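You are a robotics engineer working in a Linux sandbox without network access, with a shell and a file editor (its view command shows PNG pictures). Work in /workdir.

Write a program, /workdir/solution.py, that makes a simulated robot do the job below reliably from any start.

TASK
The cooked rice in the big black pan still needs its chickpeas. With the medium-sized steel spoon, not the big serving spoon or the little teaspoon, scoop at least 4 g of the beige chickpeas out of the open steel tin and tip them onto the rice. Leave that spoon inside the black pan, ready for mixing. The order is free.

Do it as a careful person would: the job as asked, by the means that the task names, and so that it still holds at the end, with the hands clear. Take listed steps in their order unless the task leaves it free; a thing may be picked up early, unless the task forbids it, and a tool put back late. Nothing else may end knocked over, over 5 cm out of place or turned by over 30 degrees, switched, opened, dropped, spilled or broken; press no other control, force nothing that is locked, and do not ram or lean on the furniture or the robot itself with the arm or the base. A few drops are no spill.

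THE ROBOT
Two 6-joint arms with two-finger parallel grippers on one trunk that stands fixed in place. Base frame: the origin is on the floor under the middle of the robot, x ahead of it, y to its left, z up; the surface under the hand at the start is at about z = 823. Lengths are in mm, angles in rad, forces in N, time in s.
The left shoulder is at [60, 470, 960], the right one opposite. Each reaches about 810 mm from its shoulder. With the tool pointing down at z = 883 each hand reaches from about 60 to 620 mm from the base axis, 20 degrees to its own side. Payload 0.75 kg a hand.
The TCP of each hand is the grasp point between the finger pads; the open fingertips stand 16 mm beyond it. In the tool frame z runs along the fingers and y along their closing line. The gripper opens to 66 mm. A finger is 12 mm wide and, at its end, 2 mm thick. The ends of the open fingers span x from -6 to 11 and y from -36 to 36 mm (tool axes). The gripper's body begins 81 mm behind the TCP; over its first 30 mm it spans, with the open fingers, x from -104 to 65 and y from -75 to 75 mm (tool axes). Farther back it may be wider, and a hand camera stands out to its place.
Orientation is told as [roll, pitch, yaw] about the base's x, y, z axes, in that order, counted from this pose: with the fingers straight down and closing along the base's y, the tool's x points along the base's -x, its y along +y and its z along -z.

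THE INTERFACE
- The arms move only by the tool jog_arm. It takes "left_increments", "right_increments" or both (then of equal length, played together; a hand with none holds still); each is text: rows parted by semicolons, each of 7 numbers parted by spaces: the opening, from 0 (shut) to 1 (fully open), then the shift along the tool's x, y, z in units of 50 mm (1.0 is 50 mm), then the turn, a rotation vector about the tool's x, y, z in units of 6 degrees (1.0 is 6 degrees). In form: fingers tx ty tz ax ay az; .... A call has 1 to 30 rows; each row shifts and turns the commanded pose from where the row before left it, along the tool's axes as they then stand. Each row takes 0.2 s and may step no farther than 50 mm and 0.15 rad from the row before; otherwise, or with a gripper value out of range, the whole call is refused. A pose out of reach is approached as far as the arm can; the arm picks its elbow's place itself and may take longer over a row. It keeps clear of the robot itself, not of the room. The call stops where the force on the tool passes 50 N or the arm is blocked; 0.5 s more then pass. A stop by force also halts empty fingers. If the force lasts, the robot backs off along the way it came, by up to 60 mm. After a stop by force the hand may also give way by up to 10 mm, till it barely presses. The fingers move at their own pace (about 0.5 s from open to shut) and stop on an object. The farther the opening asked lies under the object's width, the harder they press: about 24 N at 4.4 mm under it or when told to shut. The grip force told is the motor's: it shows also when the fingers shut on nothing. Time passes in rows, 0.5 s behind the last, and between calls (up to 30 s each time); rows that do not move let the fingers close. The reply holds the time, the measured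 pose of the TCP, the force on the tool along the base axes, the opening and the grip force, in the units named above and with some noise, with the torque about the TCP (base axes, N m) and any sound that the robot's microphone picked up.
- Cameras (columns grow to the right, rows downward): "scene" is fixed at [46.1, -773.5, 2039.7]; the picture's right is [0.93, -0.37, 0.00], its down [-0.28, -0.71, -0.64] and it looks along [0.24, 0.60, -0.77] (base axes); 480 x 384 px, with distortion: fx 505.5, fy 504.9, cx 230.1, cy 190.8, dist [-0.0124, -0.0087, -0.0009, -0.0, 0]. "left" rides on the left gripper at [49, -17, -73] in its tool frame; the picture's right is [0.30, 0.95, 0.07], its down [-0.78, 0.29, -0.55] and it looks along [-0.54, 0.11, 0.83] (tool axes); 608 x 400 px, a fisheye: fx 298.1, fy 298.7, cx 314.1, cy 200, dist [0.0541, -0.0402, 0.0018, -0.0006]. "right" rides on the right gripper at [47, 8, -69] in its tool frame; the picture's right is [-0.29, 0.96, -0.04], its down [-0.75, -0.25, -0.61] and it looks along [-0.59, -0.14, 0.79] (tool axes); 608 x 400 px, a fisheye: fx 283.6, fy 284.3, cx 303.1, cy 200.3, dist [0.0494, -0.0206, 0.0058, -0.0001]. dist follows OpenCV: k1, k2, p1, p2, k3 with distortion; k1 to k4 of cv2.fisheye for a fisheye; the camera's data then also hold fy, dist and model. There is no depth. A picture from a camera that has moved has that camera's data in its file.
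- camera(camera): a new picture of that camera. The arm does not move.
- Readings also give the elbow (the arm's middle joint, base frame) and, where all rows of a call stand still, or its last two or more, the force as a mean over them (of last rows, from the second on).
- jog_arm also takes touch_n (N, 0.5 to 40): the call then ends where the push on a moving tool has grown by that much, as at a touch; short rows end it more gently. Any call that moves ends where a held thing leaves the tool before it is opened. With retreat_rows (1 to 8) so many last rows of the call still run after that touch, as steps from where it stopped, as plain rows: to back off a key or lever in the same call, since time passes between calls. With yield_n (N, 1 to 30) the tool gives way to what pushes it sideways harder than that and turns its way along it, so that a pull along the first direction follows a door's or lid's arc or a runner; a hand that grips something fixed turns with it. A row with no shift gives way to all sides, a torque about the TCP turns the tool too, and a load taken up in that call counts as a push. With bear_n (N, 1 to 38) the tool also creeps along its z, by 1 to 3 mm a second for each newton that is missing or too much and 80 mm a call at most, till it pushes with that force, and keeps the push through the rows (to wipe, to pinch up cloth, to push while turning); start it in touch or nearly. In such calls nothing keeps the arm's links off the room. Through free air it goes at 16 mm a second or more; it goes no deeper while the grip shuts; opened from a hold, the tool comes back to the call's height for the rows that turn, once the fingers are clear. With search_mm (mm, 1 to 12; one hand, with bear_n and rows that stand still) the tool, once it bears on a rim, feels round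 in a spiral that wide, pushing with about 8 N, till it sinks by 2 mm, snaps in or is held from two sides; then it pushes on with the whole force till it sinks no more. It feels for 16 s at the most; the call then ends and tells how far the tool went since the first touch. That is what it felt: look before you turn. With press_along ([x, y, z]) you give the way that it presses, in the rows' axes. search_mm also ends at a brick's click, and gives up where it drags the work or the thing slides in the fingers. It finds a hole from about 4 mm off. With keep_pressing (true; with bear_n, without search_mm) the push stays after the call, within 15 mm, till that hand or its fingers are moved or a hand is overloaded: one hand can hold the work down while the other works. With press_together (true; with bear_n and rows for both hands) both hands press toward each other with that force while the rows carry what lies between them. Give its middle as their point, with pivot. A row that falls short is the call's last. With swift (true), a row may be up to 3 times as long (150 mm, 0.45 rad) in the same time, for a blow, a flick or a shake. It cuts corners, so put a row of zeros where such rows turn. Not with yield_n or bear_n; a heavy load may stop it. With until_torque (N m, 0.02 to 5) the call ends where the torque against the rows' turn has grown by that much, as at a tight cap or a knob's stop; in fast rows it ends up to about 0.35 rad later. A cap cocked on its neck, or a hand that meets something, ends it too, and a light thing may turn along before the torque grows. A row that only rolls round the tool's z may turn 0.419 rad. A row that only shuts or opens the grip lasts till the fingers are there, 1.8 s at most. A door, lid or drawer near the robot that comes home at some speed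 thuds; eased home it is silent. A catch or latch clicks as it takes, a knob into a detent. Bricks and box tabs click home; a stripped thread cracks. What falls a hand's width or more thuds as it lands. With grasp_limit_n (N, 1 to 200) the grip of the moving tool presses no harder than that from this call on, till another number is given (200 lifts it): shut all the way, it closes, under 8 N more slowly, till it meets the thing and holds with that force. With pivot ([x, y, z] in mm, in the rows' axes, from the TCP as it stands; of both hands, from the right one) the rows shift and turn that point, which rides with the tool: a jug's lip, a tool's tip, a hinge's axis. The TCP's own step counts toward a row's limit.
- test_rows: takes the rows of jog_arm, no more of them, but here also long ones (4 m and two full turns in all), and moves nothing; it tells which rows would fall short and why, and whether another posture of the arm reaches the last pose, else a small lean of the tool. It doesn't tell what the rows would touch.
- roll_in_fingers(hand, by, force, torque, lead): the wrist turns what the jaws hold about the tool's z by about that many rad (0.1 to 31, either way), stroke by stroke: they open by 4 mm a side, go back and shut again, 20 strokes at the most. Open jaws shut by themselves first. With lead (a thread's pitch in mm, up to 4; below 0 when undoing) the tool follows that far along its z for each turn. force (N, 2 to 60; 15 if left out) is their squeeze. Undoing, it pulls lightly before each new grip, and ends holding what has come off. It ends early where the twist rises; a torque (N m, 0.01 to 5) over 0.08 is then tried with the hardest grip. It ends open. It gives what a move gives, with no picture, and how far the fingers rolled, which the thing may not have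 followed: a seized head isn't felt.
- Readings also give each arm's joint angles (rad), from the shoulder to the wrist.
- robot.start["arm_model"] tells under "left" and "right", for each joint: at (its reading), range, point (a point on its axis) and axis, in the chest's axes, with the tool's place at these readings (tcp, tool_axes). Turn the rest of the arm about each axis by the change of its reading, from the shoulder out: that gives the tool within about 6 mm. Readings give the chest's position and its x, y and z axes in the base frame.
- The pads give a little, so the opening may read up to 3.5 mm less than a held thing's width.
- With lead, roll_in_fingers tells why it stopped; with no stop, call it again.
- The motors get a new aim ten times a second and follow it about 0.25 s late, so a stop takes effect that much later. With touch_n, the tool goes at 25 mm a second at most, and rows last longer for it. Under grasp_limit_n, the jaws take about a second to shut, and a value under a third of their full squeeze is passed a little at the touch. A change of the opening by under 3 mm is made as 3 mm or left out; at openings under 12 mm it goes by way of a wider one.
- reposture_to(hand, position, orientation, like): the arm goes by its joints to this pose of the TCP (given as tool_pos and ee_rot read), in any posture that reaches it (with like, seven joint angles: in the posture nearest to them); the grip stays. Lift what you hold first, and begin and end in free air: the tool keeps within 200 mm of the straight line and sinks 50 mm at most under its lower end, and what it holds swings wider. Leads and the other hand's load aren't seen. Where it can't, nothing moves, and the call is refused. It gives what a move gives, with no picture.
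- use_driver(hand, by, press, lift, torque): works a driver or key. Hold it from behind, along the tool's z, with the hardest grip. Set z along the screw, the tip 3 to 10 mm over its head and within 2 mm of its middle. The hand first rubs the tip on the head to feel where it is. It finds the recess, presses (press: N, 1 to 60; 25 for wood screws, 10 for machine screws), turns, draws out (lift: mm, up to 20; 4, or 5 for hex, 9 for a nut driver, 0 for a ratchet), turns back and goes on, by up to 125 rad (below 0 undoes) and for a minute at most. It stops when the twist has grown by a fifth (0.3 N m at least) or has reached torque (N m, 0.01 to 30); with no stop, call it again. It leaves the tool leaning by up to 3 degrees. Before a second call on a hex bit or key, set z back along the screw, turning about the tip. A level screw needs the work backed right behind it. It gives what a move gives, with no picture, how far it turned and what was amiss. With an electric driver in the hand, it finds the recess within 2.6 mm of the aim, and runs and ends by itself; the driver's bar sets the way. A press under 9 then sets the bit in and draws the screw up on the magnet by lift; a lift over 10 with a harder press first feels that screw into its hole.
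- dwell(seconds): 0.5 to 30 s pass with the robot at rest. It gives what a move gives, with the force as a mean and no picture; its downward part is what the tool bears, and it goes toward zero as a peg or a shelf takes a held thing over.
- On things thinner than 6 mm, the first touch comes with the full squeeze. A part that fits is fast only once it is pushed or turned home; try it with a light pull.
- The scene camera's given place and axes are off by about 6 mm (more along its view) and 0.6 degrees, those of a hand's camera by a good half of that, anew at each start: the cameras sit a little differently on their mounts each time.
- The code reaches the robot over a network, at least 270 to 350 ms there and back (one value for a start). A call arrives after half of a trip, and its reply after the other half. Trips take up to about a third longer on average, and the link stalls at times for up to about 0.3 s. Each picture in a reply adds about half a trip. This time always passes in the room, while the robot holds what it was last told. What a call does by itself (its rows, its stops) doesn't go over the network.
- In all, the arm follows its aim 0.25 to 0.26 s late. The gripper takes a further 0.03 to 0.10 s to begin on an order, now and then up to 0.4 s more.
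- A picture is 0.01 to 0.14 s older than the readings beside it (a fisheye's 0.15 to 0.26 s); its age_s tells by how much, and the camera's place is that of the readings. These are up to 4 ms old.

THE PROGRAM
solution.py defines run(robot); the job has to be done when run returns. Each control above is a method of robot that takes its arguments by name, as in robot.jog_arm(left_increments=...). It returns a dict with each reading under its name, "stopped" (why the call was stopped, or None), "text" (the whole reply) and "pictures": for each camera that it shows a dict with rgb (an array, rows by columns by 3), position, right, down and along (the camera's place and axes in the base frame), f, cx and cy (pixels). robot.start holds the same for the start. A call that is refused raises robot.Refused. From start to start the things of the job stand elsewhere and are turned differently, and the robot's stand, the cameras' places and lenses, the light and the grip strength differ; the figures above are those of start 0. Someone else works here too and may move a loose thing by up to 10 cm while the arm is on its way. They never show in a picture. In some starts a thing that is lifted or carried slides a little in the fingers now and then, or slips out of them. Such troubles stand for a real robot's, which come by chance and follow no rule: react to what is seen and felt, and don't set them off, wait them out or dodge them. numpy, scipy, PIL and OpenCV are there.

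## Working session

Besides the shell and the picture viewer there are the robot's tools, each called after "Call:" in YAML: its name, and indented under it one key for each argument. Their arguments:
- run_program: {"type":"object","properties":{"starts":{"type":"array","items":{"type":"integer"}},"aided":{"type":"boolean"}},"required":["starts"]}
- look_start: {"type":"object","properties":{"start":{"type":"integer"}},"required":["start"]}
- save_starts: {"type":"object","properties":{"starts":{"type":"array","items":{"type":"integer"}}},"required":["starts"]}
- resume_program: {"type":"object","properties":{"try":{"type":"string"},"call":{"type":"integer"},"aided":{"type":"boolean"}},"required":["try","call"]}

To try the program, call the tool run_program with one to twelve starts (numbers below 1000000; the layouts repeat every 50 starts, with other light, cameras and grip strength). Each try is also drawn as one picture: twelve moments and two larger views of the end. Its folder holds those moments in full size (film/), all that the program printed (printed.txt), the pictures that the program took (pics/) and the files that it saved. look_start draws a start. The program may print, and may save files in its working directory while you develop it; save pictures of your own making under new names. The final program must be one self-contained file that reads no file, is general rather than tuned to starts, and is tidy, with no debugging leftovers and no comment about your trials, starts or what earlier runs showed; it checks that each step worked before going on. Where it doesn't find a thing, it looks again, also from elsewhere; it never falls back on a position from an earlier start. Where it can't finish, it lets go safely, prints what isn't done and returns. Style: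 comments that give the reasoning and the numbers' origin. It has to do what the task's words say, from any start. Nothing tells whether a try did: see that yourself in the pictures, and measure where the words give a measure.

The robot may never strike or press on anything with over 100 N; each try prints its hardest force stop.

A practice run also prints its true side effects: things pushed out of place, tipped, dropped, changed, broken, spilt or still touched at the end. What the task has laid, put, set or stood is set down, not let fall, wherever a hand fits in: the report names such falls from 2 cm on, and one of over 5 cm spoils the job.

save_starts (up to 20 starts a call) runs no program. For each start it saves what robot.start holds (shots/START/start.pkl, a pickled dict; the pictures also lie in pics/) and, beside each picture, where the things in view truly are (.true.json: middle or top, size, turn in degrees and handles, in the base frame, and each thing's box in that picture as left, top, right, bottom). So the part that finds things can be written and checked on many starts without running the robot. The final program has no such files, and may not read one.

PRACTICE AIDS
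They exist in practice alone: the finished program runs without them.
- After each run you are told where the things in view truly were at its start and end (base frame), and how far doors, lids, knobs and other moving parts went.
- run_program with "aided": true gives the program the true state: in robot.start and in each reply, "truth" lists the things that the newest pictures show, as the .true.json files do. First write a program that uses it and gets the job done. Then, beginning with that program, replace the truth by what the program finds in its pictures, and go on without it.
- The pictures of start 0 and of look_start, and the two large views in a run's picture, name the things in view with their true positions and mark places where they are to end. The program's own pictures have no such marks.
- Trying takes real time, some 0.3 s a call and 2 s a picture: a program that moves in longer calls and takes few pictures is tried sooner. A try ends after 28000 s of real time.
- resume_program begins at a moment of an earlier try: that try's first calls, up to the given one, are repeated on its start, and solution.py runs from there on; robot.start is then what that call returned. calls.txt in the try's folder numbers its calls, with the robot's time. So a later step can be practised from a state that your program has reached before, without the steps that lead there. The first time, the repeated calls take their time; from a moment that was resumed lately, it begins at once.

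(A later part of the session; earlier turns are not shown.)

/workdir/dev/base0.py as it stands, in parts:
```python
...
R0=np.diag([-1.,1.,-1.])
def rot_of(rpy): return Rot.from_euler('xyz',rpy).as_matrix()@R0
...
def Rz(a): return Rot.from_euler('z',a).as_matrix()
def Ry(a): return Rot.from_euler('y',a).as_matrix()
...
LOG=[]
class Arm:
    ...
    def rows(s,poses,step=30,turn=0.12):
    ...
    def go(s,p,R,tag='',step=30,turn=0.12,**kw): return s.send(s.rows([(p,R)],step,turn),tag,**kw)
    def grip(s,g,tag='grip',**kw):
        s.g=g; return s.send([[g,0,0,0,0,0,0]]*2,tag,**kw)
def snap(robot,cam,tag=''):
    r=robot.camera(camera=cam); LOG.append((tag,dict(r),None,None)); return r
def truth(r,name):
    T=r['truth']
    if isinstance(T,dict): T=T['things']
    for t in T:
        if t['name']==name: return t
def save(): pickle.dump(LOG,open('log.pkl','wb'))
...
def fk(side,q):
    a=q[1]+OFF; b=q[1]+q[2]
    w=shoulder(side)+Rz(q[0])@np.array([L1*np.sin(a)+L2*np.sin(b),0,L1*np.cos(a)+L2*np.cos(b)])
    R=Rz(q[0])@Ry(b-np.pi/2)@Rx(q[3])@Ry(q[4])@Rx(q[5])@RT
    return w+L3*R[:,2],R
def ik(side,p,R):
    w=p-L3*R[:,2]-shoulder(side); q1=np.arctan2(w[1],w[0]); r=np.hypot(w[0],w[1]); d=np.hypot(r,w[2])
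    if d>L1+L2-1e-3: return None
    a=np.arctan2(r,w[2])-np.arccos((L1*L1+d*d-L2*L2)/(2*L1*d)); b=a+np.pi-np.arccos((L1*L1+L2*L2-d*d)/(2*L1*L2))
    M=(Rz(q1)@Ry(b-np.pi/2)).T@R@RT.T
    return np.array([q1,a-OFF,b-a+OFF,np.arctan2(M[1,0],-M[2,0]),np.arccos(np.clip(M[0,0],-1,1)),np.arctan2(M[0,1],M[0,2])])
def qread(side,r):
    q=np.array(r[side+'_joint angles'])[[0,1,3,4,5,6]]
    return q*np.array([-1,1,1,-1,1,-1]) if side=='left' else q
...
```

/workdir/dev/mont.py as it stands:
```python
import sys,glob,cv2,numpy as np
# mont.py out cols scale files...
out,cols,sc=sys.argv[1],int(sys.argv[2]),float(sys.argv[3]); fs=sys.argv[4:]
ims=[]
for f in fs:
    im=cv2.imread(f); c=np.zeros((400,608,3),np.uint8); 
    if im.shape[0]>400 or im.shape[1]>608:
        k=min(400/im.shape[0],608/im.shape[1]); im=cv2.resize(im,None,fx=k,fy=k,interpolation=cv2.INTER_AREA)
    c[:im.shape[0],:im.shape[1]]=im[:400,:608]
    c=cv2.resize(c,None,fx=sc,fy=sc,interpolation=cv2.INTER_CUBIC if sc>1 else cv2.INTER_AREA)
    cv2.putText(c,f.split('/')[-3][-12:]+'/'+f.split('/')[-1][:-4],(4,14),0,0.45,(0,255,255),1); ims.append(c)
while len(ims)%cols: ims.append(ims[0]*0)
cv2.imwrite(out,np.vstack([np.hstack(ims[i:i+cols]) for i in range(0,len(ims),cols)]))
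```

View /workdir/pics/a.png

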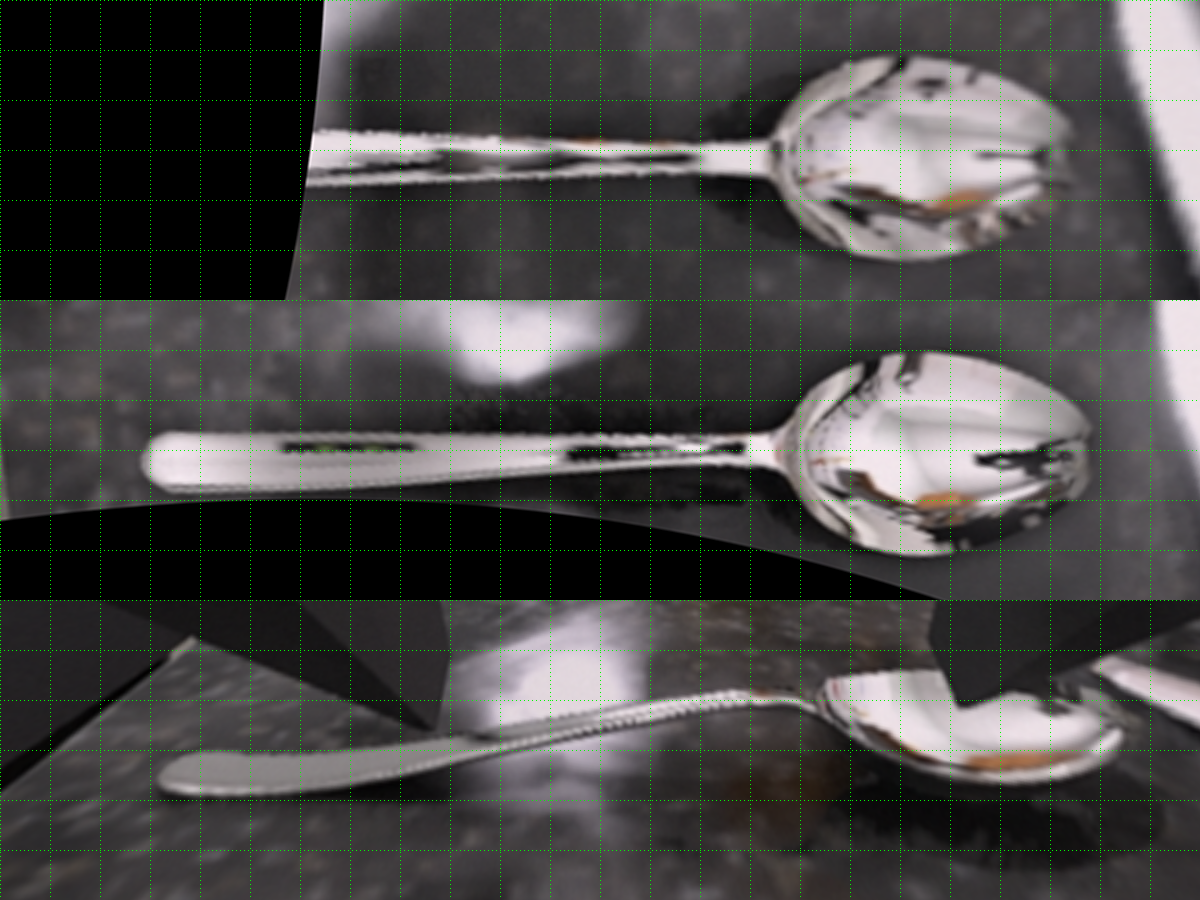

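View /workdir/pics/b.png

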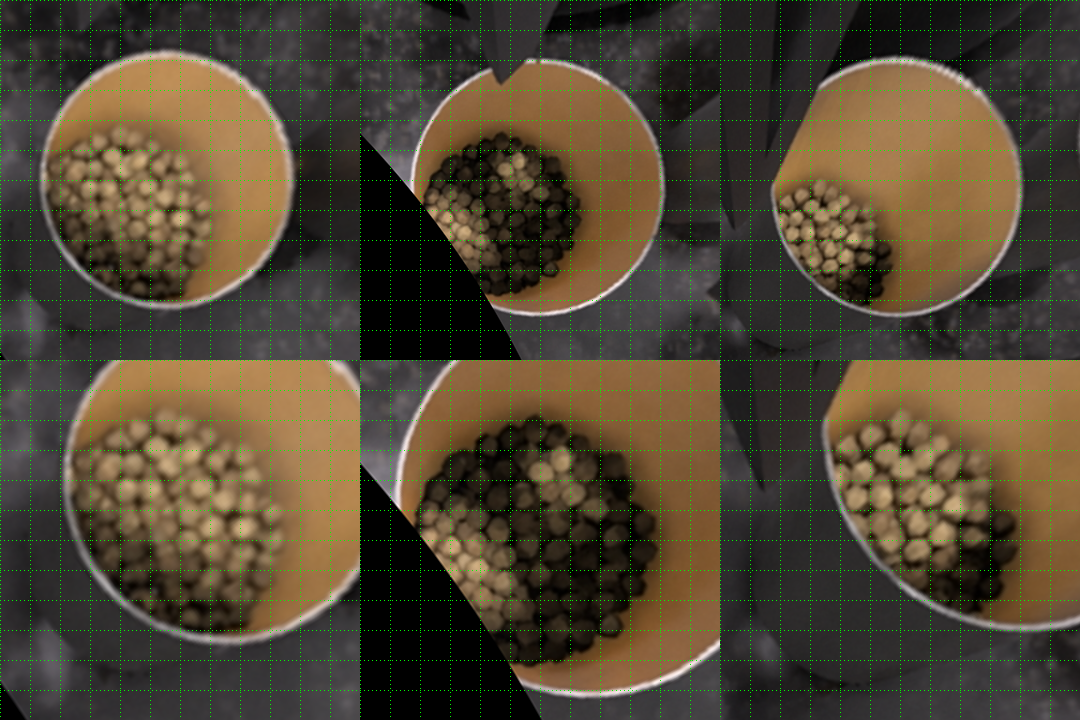

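```bash
cd /workdir; python3 - <<'E'
exec(open('/workdir/dev/base0.py').read())
L=pickle.load(open('/workdir/runs/004_start25/log.pkl','rb'))
pq=None
for t,r,cp,cR in L:
    if cp is None: continue
    q=ik('right',np.array(r['right_tool_pos']),rot_of(r['right_ee_rot'])); qc=ik('right',cp,cR)
    print(t,(q-qc)*1000,(qread('right',r)-qc)*1000, None if pq is None else np.sign(qc-pq)); pq=qc
E
cat > dev/e1.py <<'E'
def run(robot):
    a=Arm(robot,'right')
    q0=np.array([0.7,0.3,1.2,0.0,1.4,0.0])
    def goq(q,tag):
        r=a.go(*fk('right',q),tag); print('   Q',(q-q0)*1000,(qread('right',r)-q)*1000)
    goq(q0,'q0')
    for d in [.05,.06,.07,.06,.05,.04,.03,.02,.01,0,-.05,-.04,-.03,-.02,-.01,0]:
        goq(q0+d,'d')
    r=robot.dwell(seconds=3); print('   Q dwell',(qread('right',r)-q0)*1000)
    sp=truth(robot.start,'spoon'); z0=sp['foot_top_z'][0]; yaw=sp['yaw']*D
    ex=np.array([np.cos(yaw),np.sin(yaw),0]); g=np.array(sp['centre'])-50*ex; g[2]=z0
    R=Rz(yaw)@Ry(-35*D)@R0
    tip=np.array([3,0,16.])
    a.g=0.5
    a.go(g-R@tip+[0,0,60],R,'pre'); snap(robot,'right')
    a.go(g-R@tip+[0,0,15],R,'pre'); snap(robot,'right')
    for k in range(12):
        a.go(a.cp-[0,0,3],R,'down'); print('   Q',(qread('right',a.r)-ik('right',a.cp,a.cR))*1000,'tip',a.p+a.R@tip)
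    snap(robot,'right'); snap(robot,'scene')
    a.grip(0); snap(robot,'right')
    a.go(a.cp+[0,0,60],R,'lift',step=10); r=snap(robot,'right'); print(truth(r,'spoon'))
    print(a.r['text'])
    R=Rz(45*D)@Ry(-35*D)@R0
    a.go([340,-150,1010],R,'show'); r=snap(robot,'right'); print(truth(r,'spoon'))
    b=Arm(robot,'left'); Rl=Rz(-55*D)@Ry(-45*D)@R0
    b.go(np.array([240,-20,1030])-Rl@np.array([49,-17,-73.]),Rl,'left'); snap(robot,'left')
    save()
E
cat dev/base0.py dev/e1.py > solution.py
```

```text
tin330 [-1.28 -5.11  0.92 -0.05 -2.81  4.1 ] [-0.87 -5.35  0.27  0.   -3.51  4.53] None
tin210 [ -1.43  -0.63 -12.6    0.01  15.22   1.97] [ -0.61  -1.14 -11.67  -0.    16.22   0.79] [-1.  1.  1.  1. -1. -1.]
tin210b [ -2.36  31.19 -14.72   0.07   4.54   1.03] [ -2.87  29.79 -12.65  -0.     5.26  -0.47] [ 1. -1.  1.  1. -1.  1.]
sp260 [ -1.18  20.98  -7.47   5.07  -8.23 -12.98] [ -0.98  21.27  -7.22   3.    -7.63 -12.98] [-1. -1.  1. -1. -1.  1.]
sp140 [ -3.07 -10.81 -10.37   4.62   5.44  -9.2 ] [ -2.98 -10.42 -10.85   3.     5.68  -7.98] [ 0.  1.  1.  1. -1. -1.]
sp140 [ -6.12 -12.69  11.33   8.5   -3.23  -0.84] [ -6.91 -12.35  11.03   9.    -2.27  -1.11] [ 1.  1. -1.  1.  1. -1.]
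spside [ 6.43 -7.32 -7.13  0.39  1.45 -2.37] [ 6.01 -7.55 -7.62 -0.62  2.84 -3.53] [-1. -1.  1.  1. -1. -1.]
up [ -8.57 -22.4   25.58  16.66  -9.05 -13.1 ] [ -8.02 -20.17  23.07  16.96  -6.03 -13.98] [ 1. -1. -1. -1.  1.  1.]
```

Call:
run_program:
  starts: [25]
  aided: true

```text
start 25: the program ran to its end; ended at 57 s after 44 calls; force stops 1, the hardest at 50 N; side effects: none; picture: runs/005_start25/film.png
truly, at the start (base frame, mm): spoon middle [392.0, -296.0, 835.0], turned -3.0 degrees; chickpea tin middle [431.0, -86.0, 876.0], turned -176.0 degrees; black cooking pan middle [460.0, 177.0, 883.0], turned 175.0 degrees; steel tumbler middle [543.0, -60.0, 872.0], turned -144.0 degrees; steel tumbler middle [627.0, -191.0, 872.0], turned -76.0 degrees
truly, at the end (base frame, mm): spoon middle [407.0, -113.0, 921.0], turned 51.0 degrees; chickpea tin middle [430.0, -86.0, 876.0], turned -177.0 degrees; black cooking pan middle [460.0, 177.0, 883.0], turned 175.0 degrees; steel tumbler middle [543.0, -60.0, 872.0], turned -144.0 degrees; steel tumbler middle [627.0, -191.0, 872.0], turned -76.0 degrees; teaspoon middle [618.0, -340.0, 831.0], turned -86.0 degrees; steel rice spoon middle [557.0, -419.0, 838.0], turned -75.0 degrees; lemon middle [672.0, -324.0, 847.0], turned -58.0 degrees; lump of jaggery middle [732.0, -154.0, 842.0], turned -32.0 degrees
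truly, parts that move: left pot cupboard door turns from 0 (shut) to 108 (open) degrees: 0 at the start, 0 to 0 on the way, 0 at the end
rr [ 1.71 -2.24 -0.18] F [-17.   -8.   33.1] op 34.4 stop None pics []
   Q [  0.56 -50.58  -4.57   8.29   9.34 -13.25] tip [ 348.39 -288.93  828.74]
down t 42.3 cmd [ 335.36 -293.03  822.83] err [ 6.04  3.93 20.67] rerr [ 1.51 -2.51  0.04] F [-5.  -2.7  2.3] op 33.3 stop stopped in row 1 (right hand): the force on the tool passed its limit at 50 N (the readings are from after the stop); the commanded pose is now the measured one pics []
   Q [  0.56 -61.15  -3.81  20.64  14.81 -31.65] tip [ 348.75 -289.06  828.98]
down t 43.4 cmd [ 335.36 -293.03  819.83] err [ 7.94  5.13 24.07] rerr [ 2.38 -2.99 -0.25] F [-2.3 -1.2  6.3] op 33.0 stop None pics []
   Q [ -1.44 -70.82  -4.91  17.17  13.97 -22.22] tip [ 350.77 -287.68  829.44]
grip t 46.0 cmd [ 335.36 -293.03  819.83] err [ 7.54  4.93 23.77] rerr [ 2.16 -2.86 -0.19] F [-4.4 -6.8  4.1] op 9.5 stop None pics []
lift t 48.6 cmd [ 335.36 -293.03  879.83] err [ 1.04 -1.57 11.87] rerr [ 1.07 -1.57 -0.29] F [  0.   -1.9 -11.4] op 9.5 stop None pics []
{'name': 'spoon', 'centre': [387.0, -291.0, 884.0], 'size': [189.0, 39.0, 18.0], 'yaw': -4.0, 'tilt': 5, 'foot_top_z': [872.0, 895.0], 'handles': [[361.0, -289.0, 884.0]]}
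t: 48.6
left_tool_pos: [271.9, 103.3, 1124.2]
left_ee_rot: [0.012, 0.007, 0.0]
left_wrist_force: [1.3, -1.9, 2.0]
left_torque: [-0.01, -0.03, 0.02]
left_opening: 66.1
left_finger_force: 0.1
left_joint angles: [1.047, 0.283, 0.0, 0.974, 0.0, 1.899, 1.045]
left_elbow: [130.9, 348.0, 1230.9]
right_tool_pos: [336.4, -294.6, 891.7]
right_ee_rot: [0.025, -0.637, -0.072]
right_wrist_force: [0.0, -1.9, -11.4]
right_torque: [0.25, 0.0, 0.26]
right_opening: 9.5
right_finger_force: 28.0
right_joint angles: [0.85, -0.108, 0.0, 2.466, -0.993, 0.579, 1.714]
right_elbow: [78.1, -449.9, 1264.9]
right joints allow a turn about the tool's z of: [1.222, -4.712]
chest position: [-0.0, -0.1, 959.7]
chest axes: [[1.0, 0.0, 0.0], [0.0, 1.0, 0.0], [0.0, 0.0, 1.0]]
stops so far: 1, the hardest at 50 N
show t 52.2 cmd [ 340. -150. 1010.] err [-6.3 -3.9 22.1] rerr [ 2.   -2.63  0.04] F [ 0.4 -0.6  1.5] op 0.0 stop stopped in row 7 (right hand): the held thing left the tool; the commanded pose is now the measured one pics []
{'name': 'spoon', 'centre': [407.0, -113.0, 921.0], 'size': [189.0, 39.0, 18.0], 'yaw': 51.0, 'tilt': 44, 'foot_top_z': [848.0, 994.0], 'handles': [[395.0, -128.0, 938.0]]}
left t 56.0 cmd [ 303.41  -80.92 1013.03] err [0.19 1.22 7.97] rerr [-0.57 -0.06  0.51] F [ 1.4 -4.3  7.7] op 66.1 stop None pics []
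```

```bash
cd /workdir; cat runs/005*/printed.txt | grep -v "^d t" | head -70; python3 dev/mont.py pics/a.png 3 1 $(ls runs/005_start25/pics/*.png | tail -n +4)
```

```text
q0 t 2.2 cmd [ 436.77 -152.66 1056.28] err [-0.47 -1.34  3.92] rerr [ 0.03  0.22 -0.3 ] F [-9.6 -6.9 -2.9] op 66.1 stop None pics []
   Q [0. 0. 0. 0. 0. 0.] [ -4.  -2. -13.   3.  17.   0.]
   Q [50. 50. 50. 50. 50. 50.] [ -6.  -3. -21.   2.   2.  -6.]
   Q [60. 60. 60. 60. 60. 60.] [ -8.  -6. -17.   3.   4.  -9.]
   Q [70. 70. 70. 70. 70. 70.] [ -9.  -7. -19.   3.   5. -11.]
   Q [60. 60. 60. 60. 60. 60.] [-1.  3. -9. 10. 13. -2.]
   Q [50. 50. 50. 50. 50. 50.] [-1. 13.  1.  9.  9. -3.]
   Q [40. 40. 40. 40. 40. 40.] [ 4. 23. 10.  7.  5.  0.]
   Q [30. 30. 30. 30. 30. 30.] [ 3. 26.  6.  7.  8.  0.]
   Q [20. 20. 20. 20. 20. 20.] [-1. 31.  5.  8.  9. -4.]
   Q [10. 10. 10. 10. 10. 10.] [-1. 29.  5. 11.  7. -1.]
   Q [0. 0. 0. 0. 0. 0.] [ 2. 33. -1.  5.  8. -2.]
   Q [-50. -50. -50. -50. -50. -50.] [ 3. 31.  5.  8. 11.  5.]
   Q [-40. -40. -40. -40. -40. -40.] [-6. 19. -5.  3. -2. -5.]
   Q [-30. -30. -30. -30. -30. -30.] [-7.  9. -8.  6. -2. -5.]
   Q [-20. -20. -20. -20. -20. -20.] [-6. -1. -9.  3.  1. -4.]
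   Q [-10. -10. -10. -10. -10. -10.] [ -8. -11.  -7.   5.   1.  -7.]
   Q [0. 0. 0. 0. 0. 0.] [ -7. -14.  -4.   2.  -2.  -7.]
   Q dwell [ -7. -14.  -3.   2.  -2.  -7.]
pre t 27.1 cmd [ 335.36 -293.03  900.83] err [ 3.14 -0.17 -2.13] rerr [ 0.03  0.62 -0.21] F [10.3  9.2 -1.5] op 33.0 stop None pics []
pre t 28.9 cmd [ 335.36 -293.03  855.83] err [3.84 1.23 7.17] rerr [ 1.04 -0.65 -0.25] F [2.3 3.1 5.6] op 33.0 stop None pics []
down t 30.6 cmd [ 335.36 -293.03  852.83] err [4.34 1.33 6.57] rerr [ 0.85 -0.69 -0.09] F [0.6 1.5 6.5] op 33.0 stop None pics []
   Q [ -9.44 -16.19  -8.62   8.65  -5.3  -18.78] tip [ 346.59 -291.84  844.65]
down t 31.8 cmd [ 335.36 -293.03  849.83] err [4.44 1.93 7.37] rerr [ 0.94 -0.69 -0.03] F [2.3 1.8 6.1] op 33.0 stop None pics []
   Q [ -9.44 -17.78  -9.02   8.97  -5.23 -20.22] tip [ 346.69 -291.21  842.45]
down t 33.0 cmd [ 335.36 -293.03  846.83] err [4.64 2.23 7.07] rerr [ 0.95 -0.64  0.09] F [1.9 1.2 6.5] op 33.0 stop None pics []
   Q [ -9.44 -16.49  -9.28   9.73  -6.42 -21.09] tip [ 346.88 -290.9   839.14]
down t 34.1 cmd [ 335.36 -293.03  843.83] err [3.34 2.03 6.57] rerr [ 0.94 -0.69 -0.03] F [2.3 2.  6.1] op 33.0 stop None pics []
   Q [ -6.44 -18.31  -6.42   5.9   -4.87 -13.37] tip [ 345.59 -291.11  835.65]
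down t 35.1 cmd [ 335.36 -293.03  840.83] err [3.24 2.33 5.67] rerr [ 0.85 -0.63 -0.27] F [-0.6 -0.1  5.7] op 33.0 stop None pics []
   Q [ -4.44 -14.25  -8.44   7.46  -0.61  -7.03] tip [ 345.47 -290.86  831.74]
down t 36.2 cmd [ 335.36 -293.03  837.83] err [3.94 2.63 6.37] rerr [ 1.03 -0.76 -0.25] F [2.5 2.5 5.7] op 33.0 stop None pics []
   Q [ -4.44 -14.31  -8.32   4.4   -1.62  -5.06] tip [ 346.21 -290.52  829.46]
down t 37.3 cmd [ 335.36 -293.03  834.83] err [4.24 3.23 8.47] rerr [ 1.11 -0.94 -0.29] F [-2.4 -0.8 11.4] op 33.3 stop None pics []
   Q [ -3.44 -20.47 -10.08  11.68   2.07 -12.43] tip [ 346.55 -289.9   828.58]
down t 38.4 cmd [ 335.36 -293.03  831.83] err [ 4.74  3.53 11.37] rerr [ 1.13 -1.34 -0.14] F [-7.7  0.2 18.1] op 33.6 stop None pics []
   Q [ -3.44 -29.74  -8.71  12.28   5.46 -18.11] tip [ 347.15 -289.58  828.53]
down t 39.5 cmd [ 335.36 -293.03  828.83] err [ 5.54  3.83 14.47] rerr [ 1.52 -1.77 -0.12] F [-12.3  -5.5  26.3] op 34.2 stop None pics []
   Q [ -1.44 -39.11  -8.21  12.16   6.55 -17.06] tip [ 348.06 -289.18  828.68]
down t 40.7 cmd [ 335.36 -293.03  825.83] err [ 5.74  4.03 17.47] rerr [ 1.71 -2.24 -0.18] F [-17.   -8.   33.1] op 34.4 stop None pics []
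   Q [  0.56 -50.58  -4.57   8.29   9.34 -13.25] tip [ 348.39 -288.93  828.74]
down t 42.3 cmd [ 335.36 -293.03  822.83] err [ 6.04  3.93 20.67] rerr [ 1.51 -2.51  0.04] F [-5.  -2.7  2.3] op 33.3 stop stopped in row 1 (right hand): the force on the tool passed its limit at 50 N (the readings are from after the stop); the commanded pose is now the measured one pics []
   Q [  0.56 -61.15  -3.81  20.64  14.81 -31.65] tip [ 348.75 -289.06  828.98]
down t 43.4 cmd [ 335.36 -293.03  819.83] err [ 7.94  5.13 24.07] rerr [ 2.38 -2.99 -0.25] F [-2.3 -1.2  6.3] op 33.0 stop None pics []
   Q [ -1.44 -70.82  -4.91  17.17  13.97 -22.22] tip [ 350.77 -287.68  829.44]
grip t 46.0 cmd [ 335.36 -293.03  819.83] err [ 7.54  4.93 23.77] rerr [ 2.16 -2.86 -0.19] F [-4.4 -6.8  4.1] op 9.5 stop None pics []
lift t 48.6 cmd [ 335.36 -293.03  879.83] err [ 1.04 -1.57 11.87] rerr [ 1.07 -1.57 -0.29] F [  0.   -1.9 -11.4] op 9.5 stop None pics []
{'name': 'spoon', 'centre': [387.0, -291.0, 884.0], 'size': [189.0, 39.0, 18.0], 'yaw': -4.0, 'tilt': 5, 'foot_top_z': [872.0, 895.0], 'handles': [[361.0, -289.0, 884.0]]}
t: 48.6
left_tool_pos: [271.9, 103.3, 1124.2]
left_ee_rot: [0.012, 0.007, 0.0]
left_wrist_force: [1.3, -1.9, 2.0]
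left_torque: [-0.01, -0.03, 0.02]
left_opening: 66.1
left_finger_force: 0.1
left_joint angles: [1.047, 0.283, 0.0, 0.974, 0.0, 1.899, 1.045]
left_elbow: [130.9, 348.0, 1230.9]
right_tool_pos: [336.4, -294.6, 891.7]
right_ee_rot: [0.025, -0.637, -0.072]
right_wrist_force: [0.0, -1.9, -11.4]
right_torque: [0.25, 0.0, 0.26]
right_opening: 9.5
right_finger_force: 28.0
right_joint angles: [0.85, -0.108, 0.0, 2.466, -0.993, 0.579, 1.714]
right_elbow: [78.1, -449.9, 1264.9]
right joints allow a turn about the tool's z of: [1.222, -4.712]
chest position: [-0.0, -0.1, 959.7]
chest axes: [[1.0, 0.0, 0.0], [0.0, 1.0, 0.0], [0.0, 0.0, 1.0]]
stops so far: 1, the hardest at 50 N
show t 52.2 cmd [ 340. -150. 1010.] err [-6.3 -3.9 22.1] rerr [ 2.   -2.63  0.04] F [ 0.4 -0.6  1.5] op 0.0 stop stopped in row 7 (right hand): the held thing left the tool; the commanded pose is now the measured one pics []
```

View /workdir/pics/a.png

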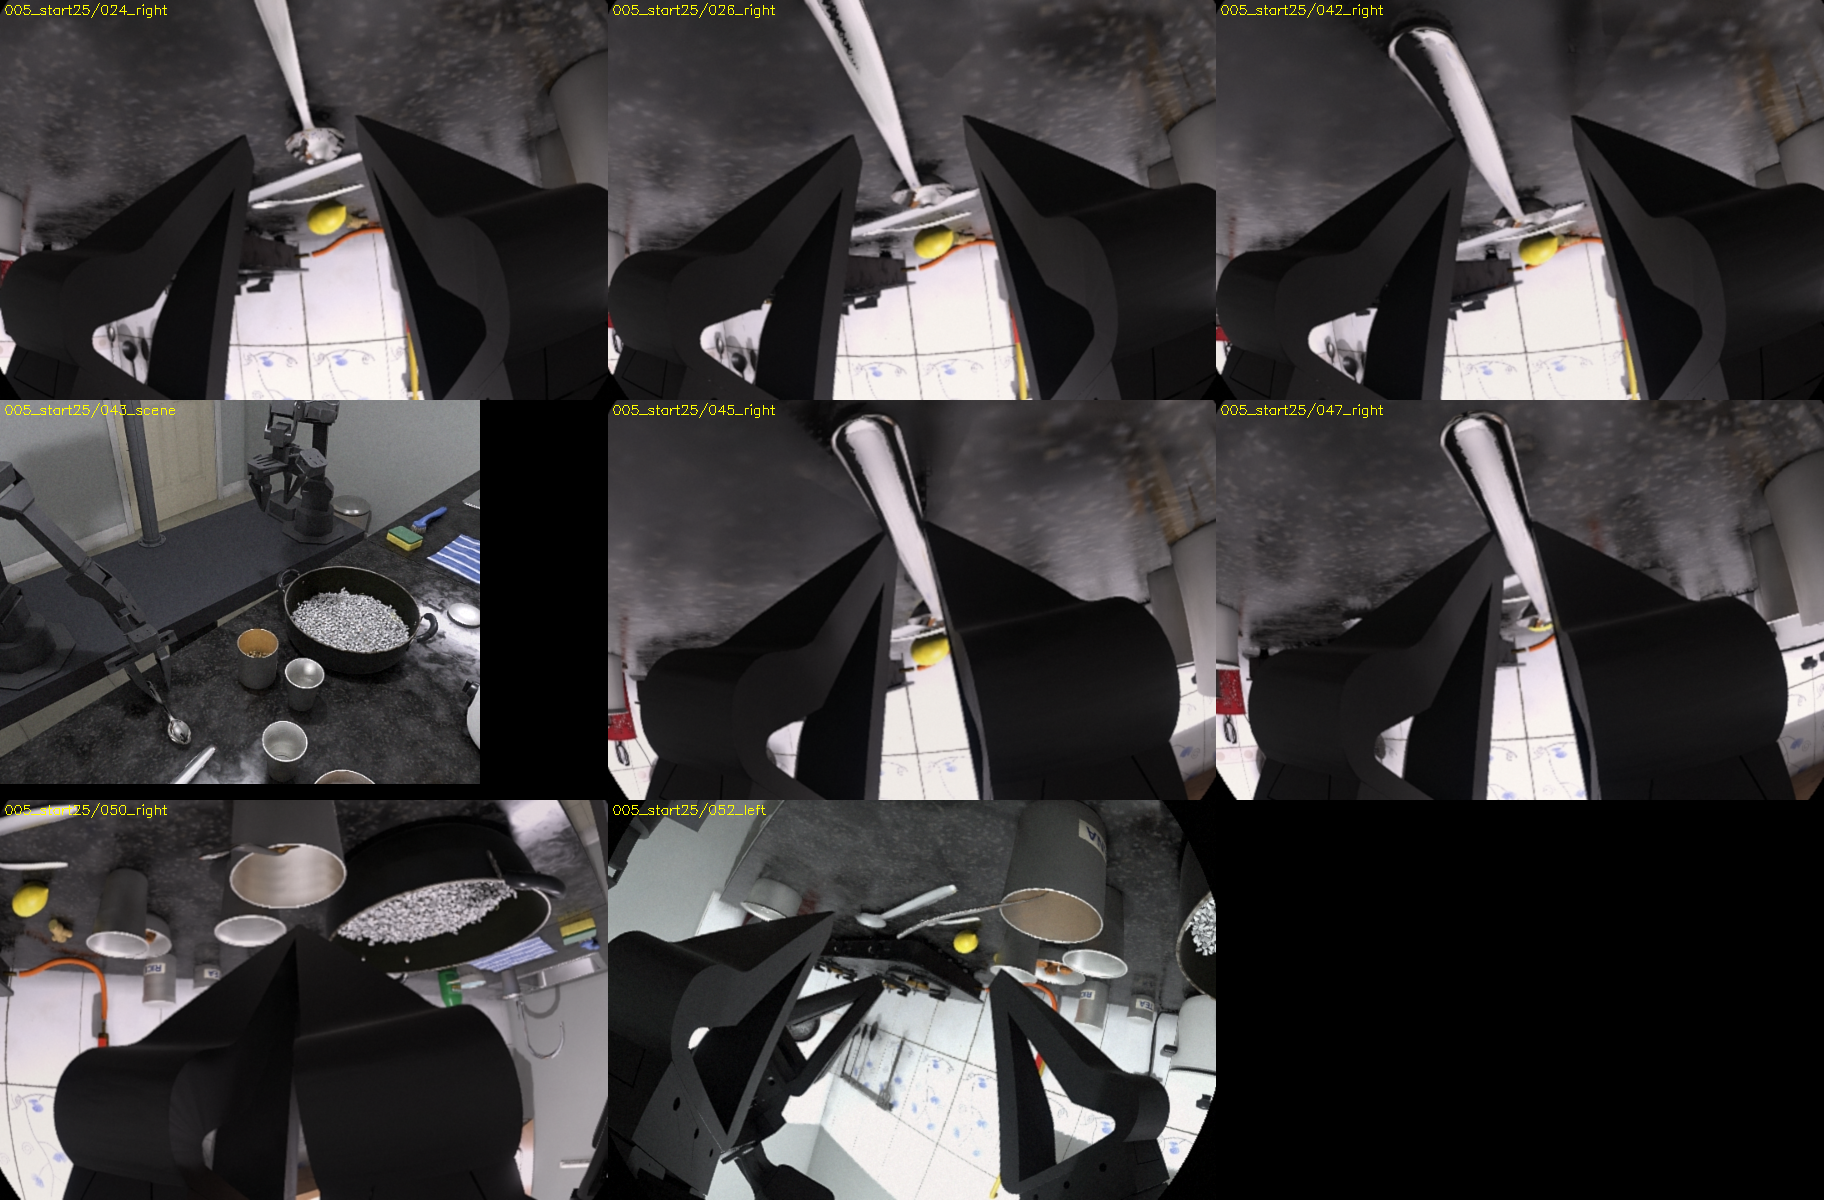

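```bash
cd /workdir; cat > dev/base1.py <<'E'
class Arm:
    def __init__(s,robot,side):
        s.robot=robot; s.side=side; s.take(robot.start if 't' in robot.start else robot.dwell(seconds=0.5)); s.cp=s.p.copy(); s.cR=s.R.copy(); s.g=s.opening/66 if s.opening>20 else 0.0
        s.g=min(s.g,1.0)
        s.lag={1:np.array([-6,-14,-10,3,-1,-8.])/1000,-1:np.array([2,28,10,8,9,0.])/1000}
        s.dir=np.zeros(6)
    def take(s,r):
        s.r=r; s.p=np.array(r[s.side+'_tool_pos'],float); s.R=rot_of(r[s.side+'_ee_rot']); s.F=np.array(r[s.side+'_wrist_force']); s.opening=r[s.side+'_opening']; s.q=qread(s.side,r)
    def row(s,p,R):
        rv=Rot.from_matrix(s.cR.T@R).as_rotvec(); n=max(1,int(np.ceil(max(np.linalg.norm(p-s.cp)/49,np.linalg.norm(rv)/0.148)))); d=(p-s.cp)/n; rows=[]
        for i in range(n):
            rows.append([s.g,*(s.cR.T@d/50),*(rv/n/(6*D))]); s.cp=s.cp+d; s.cR=s.cR@Rot.from_rotvec(rv/n).as_matrix()
        return rows
    def send(s,rows,tag='',**kw):
        for i in range(0,len(rows),30):
            txt=';'.join(' '.join(f'{v:.5f}' for v in r) for r in rows[i:i+30])
            r=s.robot.jog_arm(**{s.side+'_increments':txt},**kw); s.take(r)
            if r['stopped'] or 'out of reach' in r['text']:
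                print('  STOP',r['stopped'],[l for l in r['text'].split('\n') if 'reach' in l]); s.cp=s.p.copy(); s.cR=s.R.copy(); s.dir[:]=0; break
        LOG.append((tag,dict(r),s.cp.copy(),s.cR.copy()))
        return r
    def joints(s,Q,tag='',**kw):
        qc=ik(s.side,s.cp,s.cR); held=s.q.copy(); q0=s.q.copy(); rows=[]; turn=q0.copy()
        for q in Q:
            for j in range(6):
                d=q[j]-held[j]
                if d*s.dir[j]>0 or abs(d)>0.003:
                    if np.sign(d)!=s.dir[j]: turn[j]=held[j]
                    s.dir[j]=np.sign(d); held[j]=q[j]; qc[j]=q[j]-s.lag[int(s.dir[j])][j]
            rows+=s.row(*fk(s.side,qc))
        r=s.send(rows,tag,**kw)
        for j in range(6):
            if s.dir[j]:
                k=int(s.dir[j]); e=s.q[j]-qc[j]
                if (s.q[j]-turn[j])*k>0.002 or (e-s.lag[k][j])*k<0: s.lag[k][j]+=0.6*(e-s.lag[k][j])
        p,R=fk(s.side,Q[-1])
        print(tag,'t',r['t'],'aim',p,'err',s.p-p,'rerr',Rot.from_matrix(s.R@R.T).as_rotvec()/D,'qerr',np.round((s.q-Q[-1])*1000),'F',s.F,'op',s.opening)
        return r
    def path(s,poses,tag='',step=10,turn=0.06,**kw):
        p0,R0_=fk(s.side,s.q); Q=[]
        for p,R in poses:
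            p=np.array(p,float); rv=Rot.from_matrix(R0_.T@R).as_rotvec(); n=max(1,int(np.ceil(max(np.linalg.norm(p-p0)/step,np.linalg.norm(rv)/turn))))
            ts=np.arange(1,n+1)/n
            if len(poses)==1 and n>2: n+=2; ts=np.arange(1,n+1)/n; ts=ts-np.sin(2*np.pi*ts)/(2*np.pi)*0.7
            for t in ts: Q.append(ik(s.side,p0+(p-p0)*t,R0_@Rot.from_rotvec(rv*t).as_matrix()))
            p0,R0_=p,R
        return s.joints(Q,tag,**kw)
    def go(s,p,R,tag='',step=30,turn=0.1,**kw): return s.path([(p,R)],tag,step,turn,**kw)
    def grip(s,g,tag='grip',**kw):
        s.g=g; r=s.send([[g,0,0,0,0,0,0]],tag,**kw); print(tag,r['t'],s.opening,r[s.side+'_finger_force'],s.F); return r
def spoon_true(r):
    t=truth(r,'spoon'); return t and (t['centre'],t['yaw'],t['tilt'],t['foot_top_z'])
def show(r,tag=''):
    t=truth(r,'chickpea tin'); print('    TRUE',tag,spoon_true(r),t and (t['centre'],t['yaw'],t['tilt']))
E
cat > dev/e2.py <<'E'
TH=35*D; GX=-36
def run(robot):
    a=Arm(robot,'right'); b=Arm(robot,'left')
    sp=truth(robot.start,'spoon'); z0=sp['foot_top_z'][0]; yaw=sp['yaw']*D
    tin=np.array(truth(robot.start,'chickpea tin')['centre']); tin[2]=z0
    ex=np.array([np.cos(yaw),np.sin(yaw),0]); g=np.array(sp['centre'])+GX*ex; g[2]=z0
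    R=Rz(yaw)@Ry(-TH)@R0
    tip=np.array([3,0,16.])
    a.g=0.4
    a.go(g-R@tip+[0,0,50],R,'pre')
    a.go(g-R@tip+[0,0,12],R,'pre',step=10)
    a.go(g-R@tip+[0,0,-12],R,'touch',step=2,touch_n=8)
    a.grip(0); r=snap(robot,'right'); show(r)
    t=truth(r,'spoon'); Rs=Rz(t['yaw']*D); ps=np.array([*t['centre'][:2],z0])
    Rh=a.R.T@Rs; ph=a.R.T@(ps+Rs@[94,0,12]-a.p); print('tip in tool',ph)
    a.go(a.p+[0,0,130],R,'lift',step=20); show(a.r)
    az=46*D; e=np.array([np.cos(az),np.sin(az),0])
    def pose(u,h,al):
        R=Rz(az)@Ry(al*D)@Rh.T; return tin+u*e+[0,0,h]-R@ph,R
    a.go(*pose(0,135,30),'over'); show(a.r)
    a.go(*pose(0,120,68),'over'); show(a.r)
    Rl=Rz(-55*D)@Ry(-20*D)@R0
    b.go(tin+[-110,150,290]-Rl@np.array([49,-17,-73.]),Rl,'left'); snap(robot,'left'); snap(robot,'right')
    for u,h,al in [(0,45,68),(3,28,68),(8,16,66),(25,15,57),(41,19,50),(43,32,45),(43,50,36),(42,75,22),(38,105,0),(30,125,-8)]:
        a.go(*pose(u,h,al),f'scoop {u,h,al}',step=5,turn=0.04); show(a.r); 
        if h in (16,19,50,125): snap(robot,'right')
        if h in (19,50,75,125): snap(robot,'left')
    save()
E
cat dev/base0.py dev/base1.py dev/e2.py > solution.py
```

```text
(no output)
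```

Call:
run_program:
  starts: [25]
  aided: true

```text
start 25: the program crashed; ended at 17 s after 7 calls; force stops 0; side effects: dessert spoon is still touched; picture: runs/006_start25/film.png
truly, at the start (base frame, mm): spoon middle [392.0, -296.0, 835.0], turned -3.0 degrees; chickpea tin middle [431.0, -86.0, 876.0], turned -176.0 degrees; black cooking pan middle [460.0, 177.0, 883.0], turned 175.0 degrees; steel tumbler middle [543.0, -60.0, 872.0], turned -144.0 degrees; steel tumbler middle [627.0, -191.0, 872.0], turned -76.0 degrees
truly, at the end (base frame, mm): spoon middle [381.0, -152.0, 1001.0], turned 43.0 degrees; chickpea tin middle [431.0, -86.0, 876.0], turned -176.0 degrees; black cooking pan middle [460.0, 177.0, 883.0], turned 175.0 degrees; steel tumbler middle [543.0, -60.0, 872.0], turned -144.0 degrees; steel tumbler middle [627.0, -191.0, 872.0], turned -76.0 degrees; teaspoon middle [618.0, -340.0, 831.0], turned -86.0 degrees; steel rice spoon middle [557.0, -419.0, 838.0], turned -75.0 degrees; lemon middle [672.0, -324.0, 847.0], turned -58.0 degrees; lump of jaggery middle [732.0, -154.0, 842.0], turned -32.0 degrees; jaggery bowl middle [756.0, -166.0, 844.0], turned -47.0 degrees
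truly, parts that move: left pot cupboard door turns from 0 (shut) to 108 (open) degrees: 0 at the start, 0 to 0 on the way, 0 at the end
pre t 3.4 aim [ 349.34 -293.76  890.83] err [-0.94  1.26  0.67] rerr [0.48 0.14 0.29] qerr [ -1.  -6.   2.  12.  -9. -13.] F [0.  3.5 7.2] op 26.0
pre t 5.7 aim [ 349.34 -293.76  852.83] err [ 0.66  0.26 -1.33] rerr [ 0.24  0.09 -0.04] qerr [-5.  5.  1. -8. -8.  8.] F [2.8 0.3 5.5] op 26.0
  STOP stopped in row 8 (right hand): the force on the tool changed by as much as was asked; the commanded pose now lies on the row's line, as far along as the tool got []
touch t 8.4 aim [ 349.34 -293.76  828.83] err [ 0.96 -0.24 14.37] rerr [ 0.18 -0.19  0.21] qerr [  -3.  -51.   -6.   98.   11. -118.] F [ 0.7 -1.   1.2] op 26.0
grip 9.7 9.5 27.6 [-1.6 -2.2 -0.1]
    TRUE  ([393.0, -291.0, 835.0], -4.0, 0, [826.0, 844.0]) ([431.0, -86.0, 876.0], -176.0, 0)
tip in tool [-108.53    4.63   82.82]
lift t 13.1 aim [ 350.3 -294.9  973.3] err [-0.8  0.5  3. ] rerr [ 0.86 -0.58 -0.27] qerr [  3. -12.   4.  -3.  -4.  14.] F [  1.    0.3 -11.3] op 9.5
    TRUE  ([393.0, -294.0, 971.0], -5.0, 1, [960.0, 981.0]) ([431.0, -86.0, 876.0], -176.0, 0)
over t 16.6 aim [ 355.77 -173.79 1033.75] err [ 1.63 -0.11 -2.95] rerr [-0.38  0.05  0.22] qerr [-0.  9. -2. -5. -1. -5.] F [-11.7 -11.1  -7.3] op 9.5
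    TRUE  ([381.0, -152.0, 1001.0], 43.0, 31, [944.0, 1058.0]) ([431.0, -86.0, 876.0], -176.0, 0)
Traceback (most recent call last):
  File "solution.py", line 165, in run
    a.go(*pose(0,120,68),'over'); show(a.r)
    ~~~~^^^^^^^^^^^^^^^^^^^^^^^^
  File "solution.py", line 138, in go
    def go(s,p,R,tag='',step=30,turn=0.1,**kw): return s.path([(p,R)],tag,step,turn,**kw)
                                                       ~~~~~~^^^^^^^^^^^^^^^^^^^^^^^^^^^^
  File "solution.py", line 137, in path
    return s.joints(Q,tag,**kw)
           ~~~~~~~~^^^^^^^^^^^^
  File "solution.py", line 116, in joints
    d=q[j]-held[j]
      ~^^^
TypeError: 'NoneType' object is not subscriptable
```

```bash
cd /workdir; head -16 runs/006*/printed.txt; python3 dev/mont.py pics/a.png 4 0.75 $(ls runs/006_start25/pics/*.png | tail -n +4)
```

```text
pre t 3.4 aim [ 349.34 -293.76  890.83] err [-0.94  1.26  0.67] rerr [0.48 0.14 0.29] qerr [ -1.  -6.   2.  12.  -9. -13.] F [0.  3.5 7.2] op 26.0
pre t 5.7 aim [ 349.34 -293.76  852.83] err [ 0.66  0.26 -1.33] rerr [ 0.24  0.09 -0.04] qerr [-5.  5.  1. -8. -8.  8.] F [2.8 0.3 5.5] op 26.0
  STOP stopped in row 8 (right hand): the force on the tool changed by as much as was asked; the commanded pose now lies on the row's line, as far along as the tool got []
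touch t 8.4 aim [ 349.34 -293.76  828.83] err [ 0.96 -0.24 14.37] rerr [ 0.18 -0.19  0.21] qerr [  -3.  -51.   -6.   98.   11. -118.] F [ 0.7 -1.   1.2] op 26.0
grip 9.7 9.5 27.6 [-1.6 -2.2 -0.1]
    TRUE  ([393.0, -291.0, 835.0], -4.0, 0, [826.0, 844.0]) ([431.0, -86.0, 876.0], -176.0, 0)
tip in tool [-108.53    4.63   82.82]
lift t 13.1 aim [ 350.3 -294.9  973.3] err [-0.8  0.5  3. ] rerr [ 0.86 -0.58 -0.27] qerr [  3. -12.   4.  -3.  -4.  14.] F [  1.    0.3 -11.3] op 9.5
    TRUE  ([393.0, -294.0, 971.0], -5.0, 1, [960.0, 981.0]) ([431.0, -86.0, 876.0], -176.0, 0)
over t 16.6 aim [ 355.77 -173.79 1033.75] err [ 1.63 -0.11 -2.95] rerr [-0.38  0.05  0.22] qerr [-0.  9. -2. -5. -1. -5.] F [-11.7 -11.1  -7.3] op 9.5
    TRUE  ([381.0, -152.0, 1001.0], 43.0, 31, [944.0, 1058.0]) ([431.0, -86.0, 876.0], -176.0, 0)
Traceback (most recent call last):
```

View /workdir/pics/a.png

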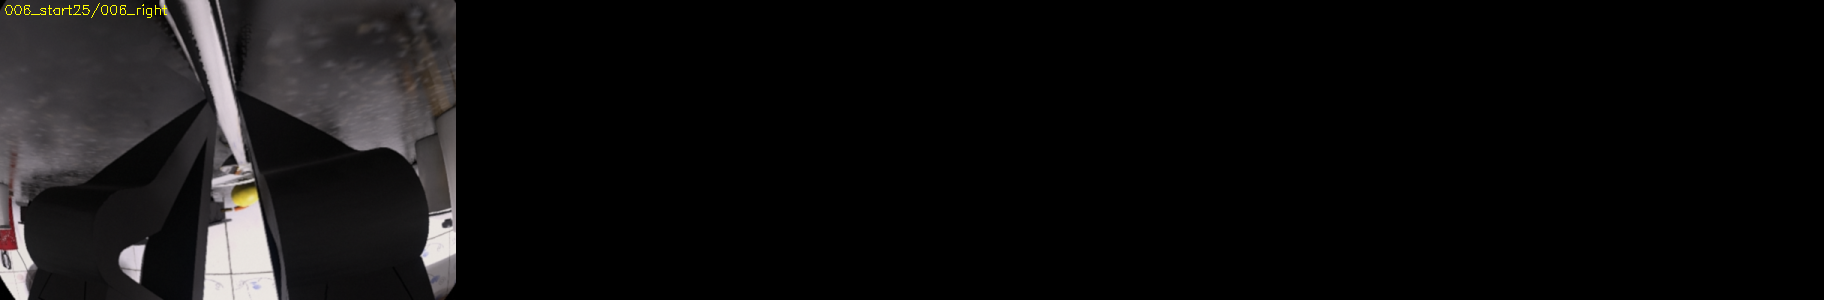

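```bash
cd /workdir; cat > dev/e3.py <<'E'
TH=0*D; GX=-60
def run(robot):
    a=Arm(robot,'right'); b=Arm(robot,'left')
    sp=truth(robot.start,'spoon'); z0=sp['foot_top_z'][0]; yaw=sp['yaw']*D
    ex=np.array([np.cos(yaw),np.sin(yaw),0]); g=np.array(sp['centre'])+GX*ex; g[2]=z0
    Rl=Rz(-80*D)@Ry(-55*D)@R0
    b.go([270,-130,z0+150],Rl,'left'); b.go([300,-170,z0+50],Rl,'left')
    R=Rz(yaw)@Ry(-TH)@R0
    tip=np.array([1,0,16.])
    a.g=0.4
    a.go(g-R@tip+[0,0,50],R,'pre')
    a.go(g-R@tip+[0,0,12],R,'pre',step=10)
    a.go(g-R@tip+[0,0,-12],R,'touch',step=2,touch_n=8)
    a.grip(0,grasp_limit_n=2); r=snap(robot,'right'); show(r); snap(robot,'left')
    piv=np.array([1,0,13.]); g=a.p+a.R@piv; c=g+135*ex
    for be,th in [(10,0),(25,0),(40,0),(40,20),(40,40)]:
        R=Rz(yaw)@Ry(-th*D)@R0
        a.go(c-135*np.cos(be*D)*ex+[0,0,135*np.sin(be*D)]-R@piv,R,'pivot',step=6,turn=0.05); show(a.r); print(a.r['right_finger_force']); snap(robot,'left')
    a.grip(0,grasp_limit_n=200); r=snap(robot,'right'); show(r)
    a.go(a.p+[0,0,40],R,'lift'); show(a.r); snap(robot,'left'); snap(robot,'right'); snap(robot,'scene')
    save()
E
cat dev/base0.py dev/base1.py dev/e3.py > solution.py
```

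```text
(no output)
```

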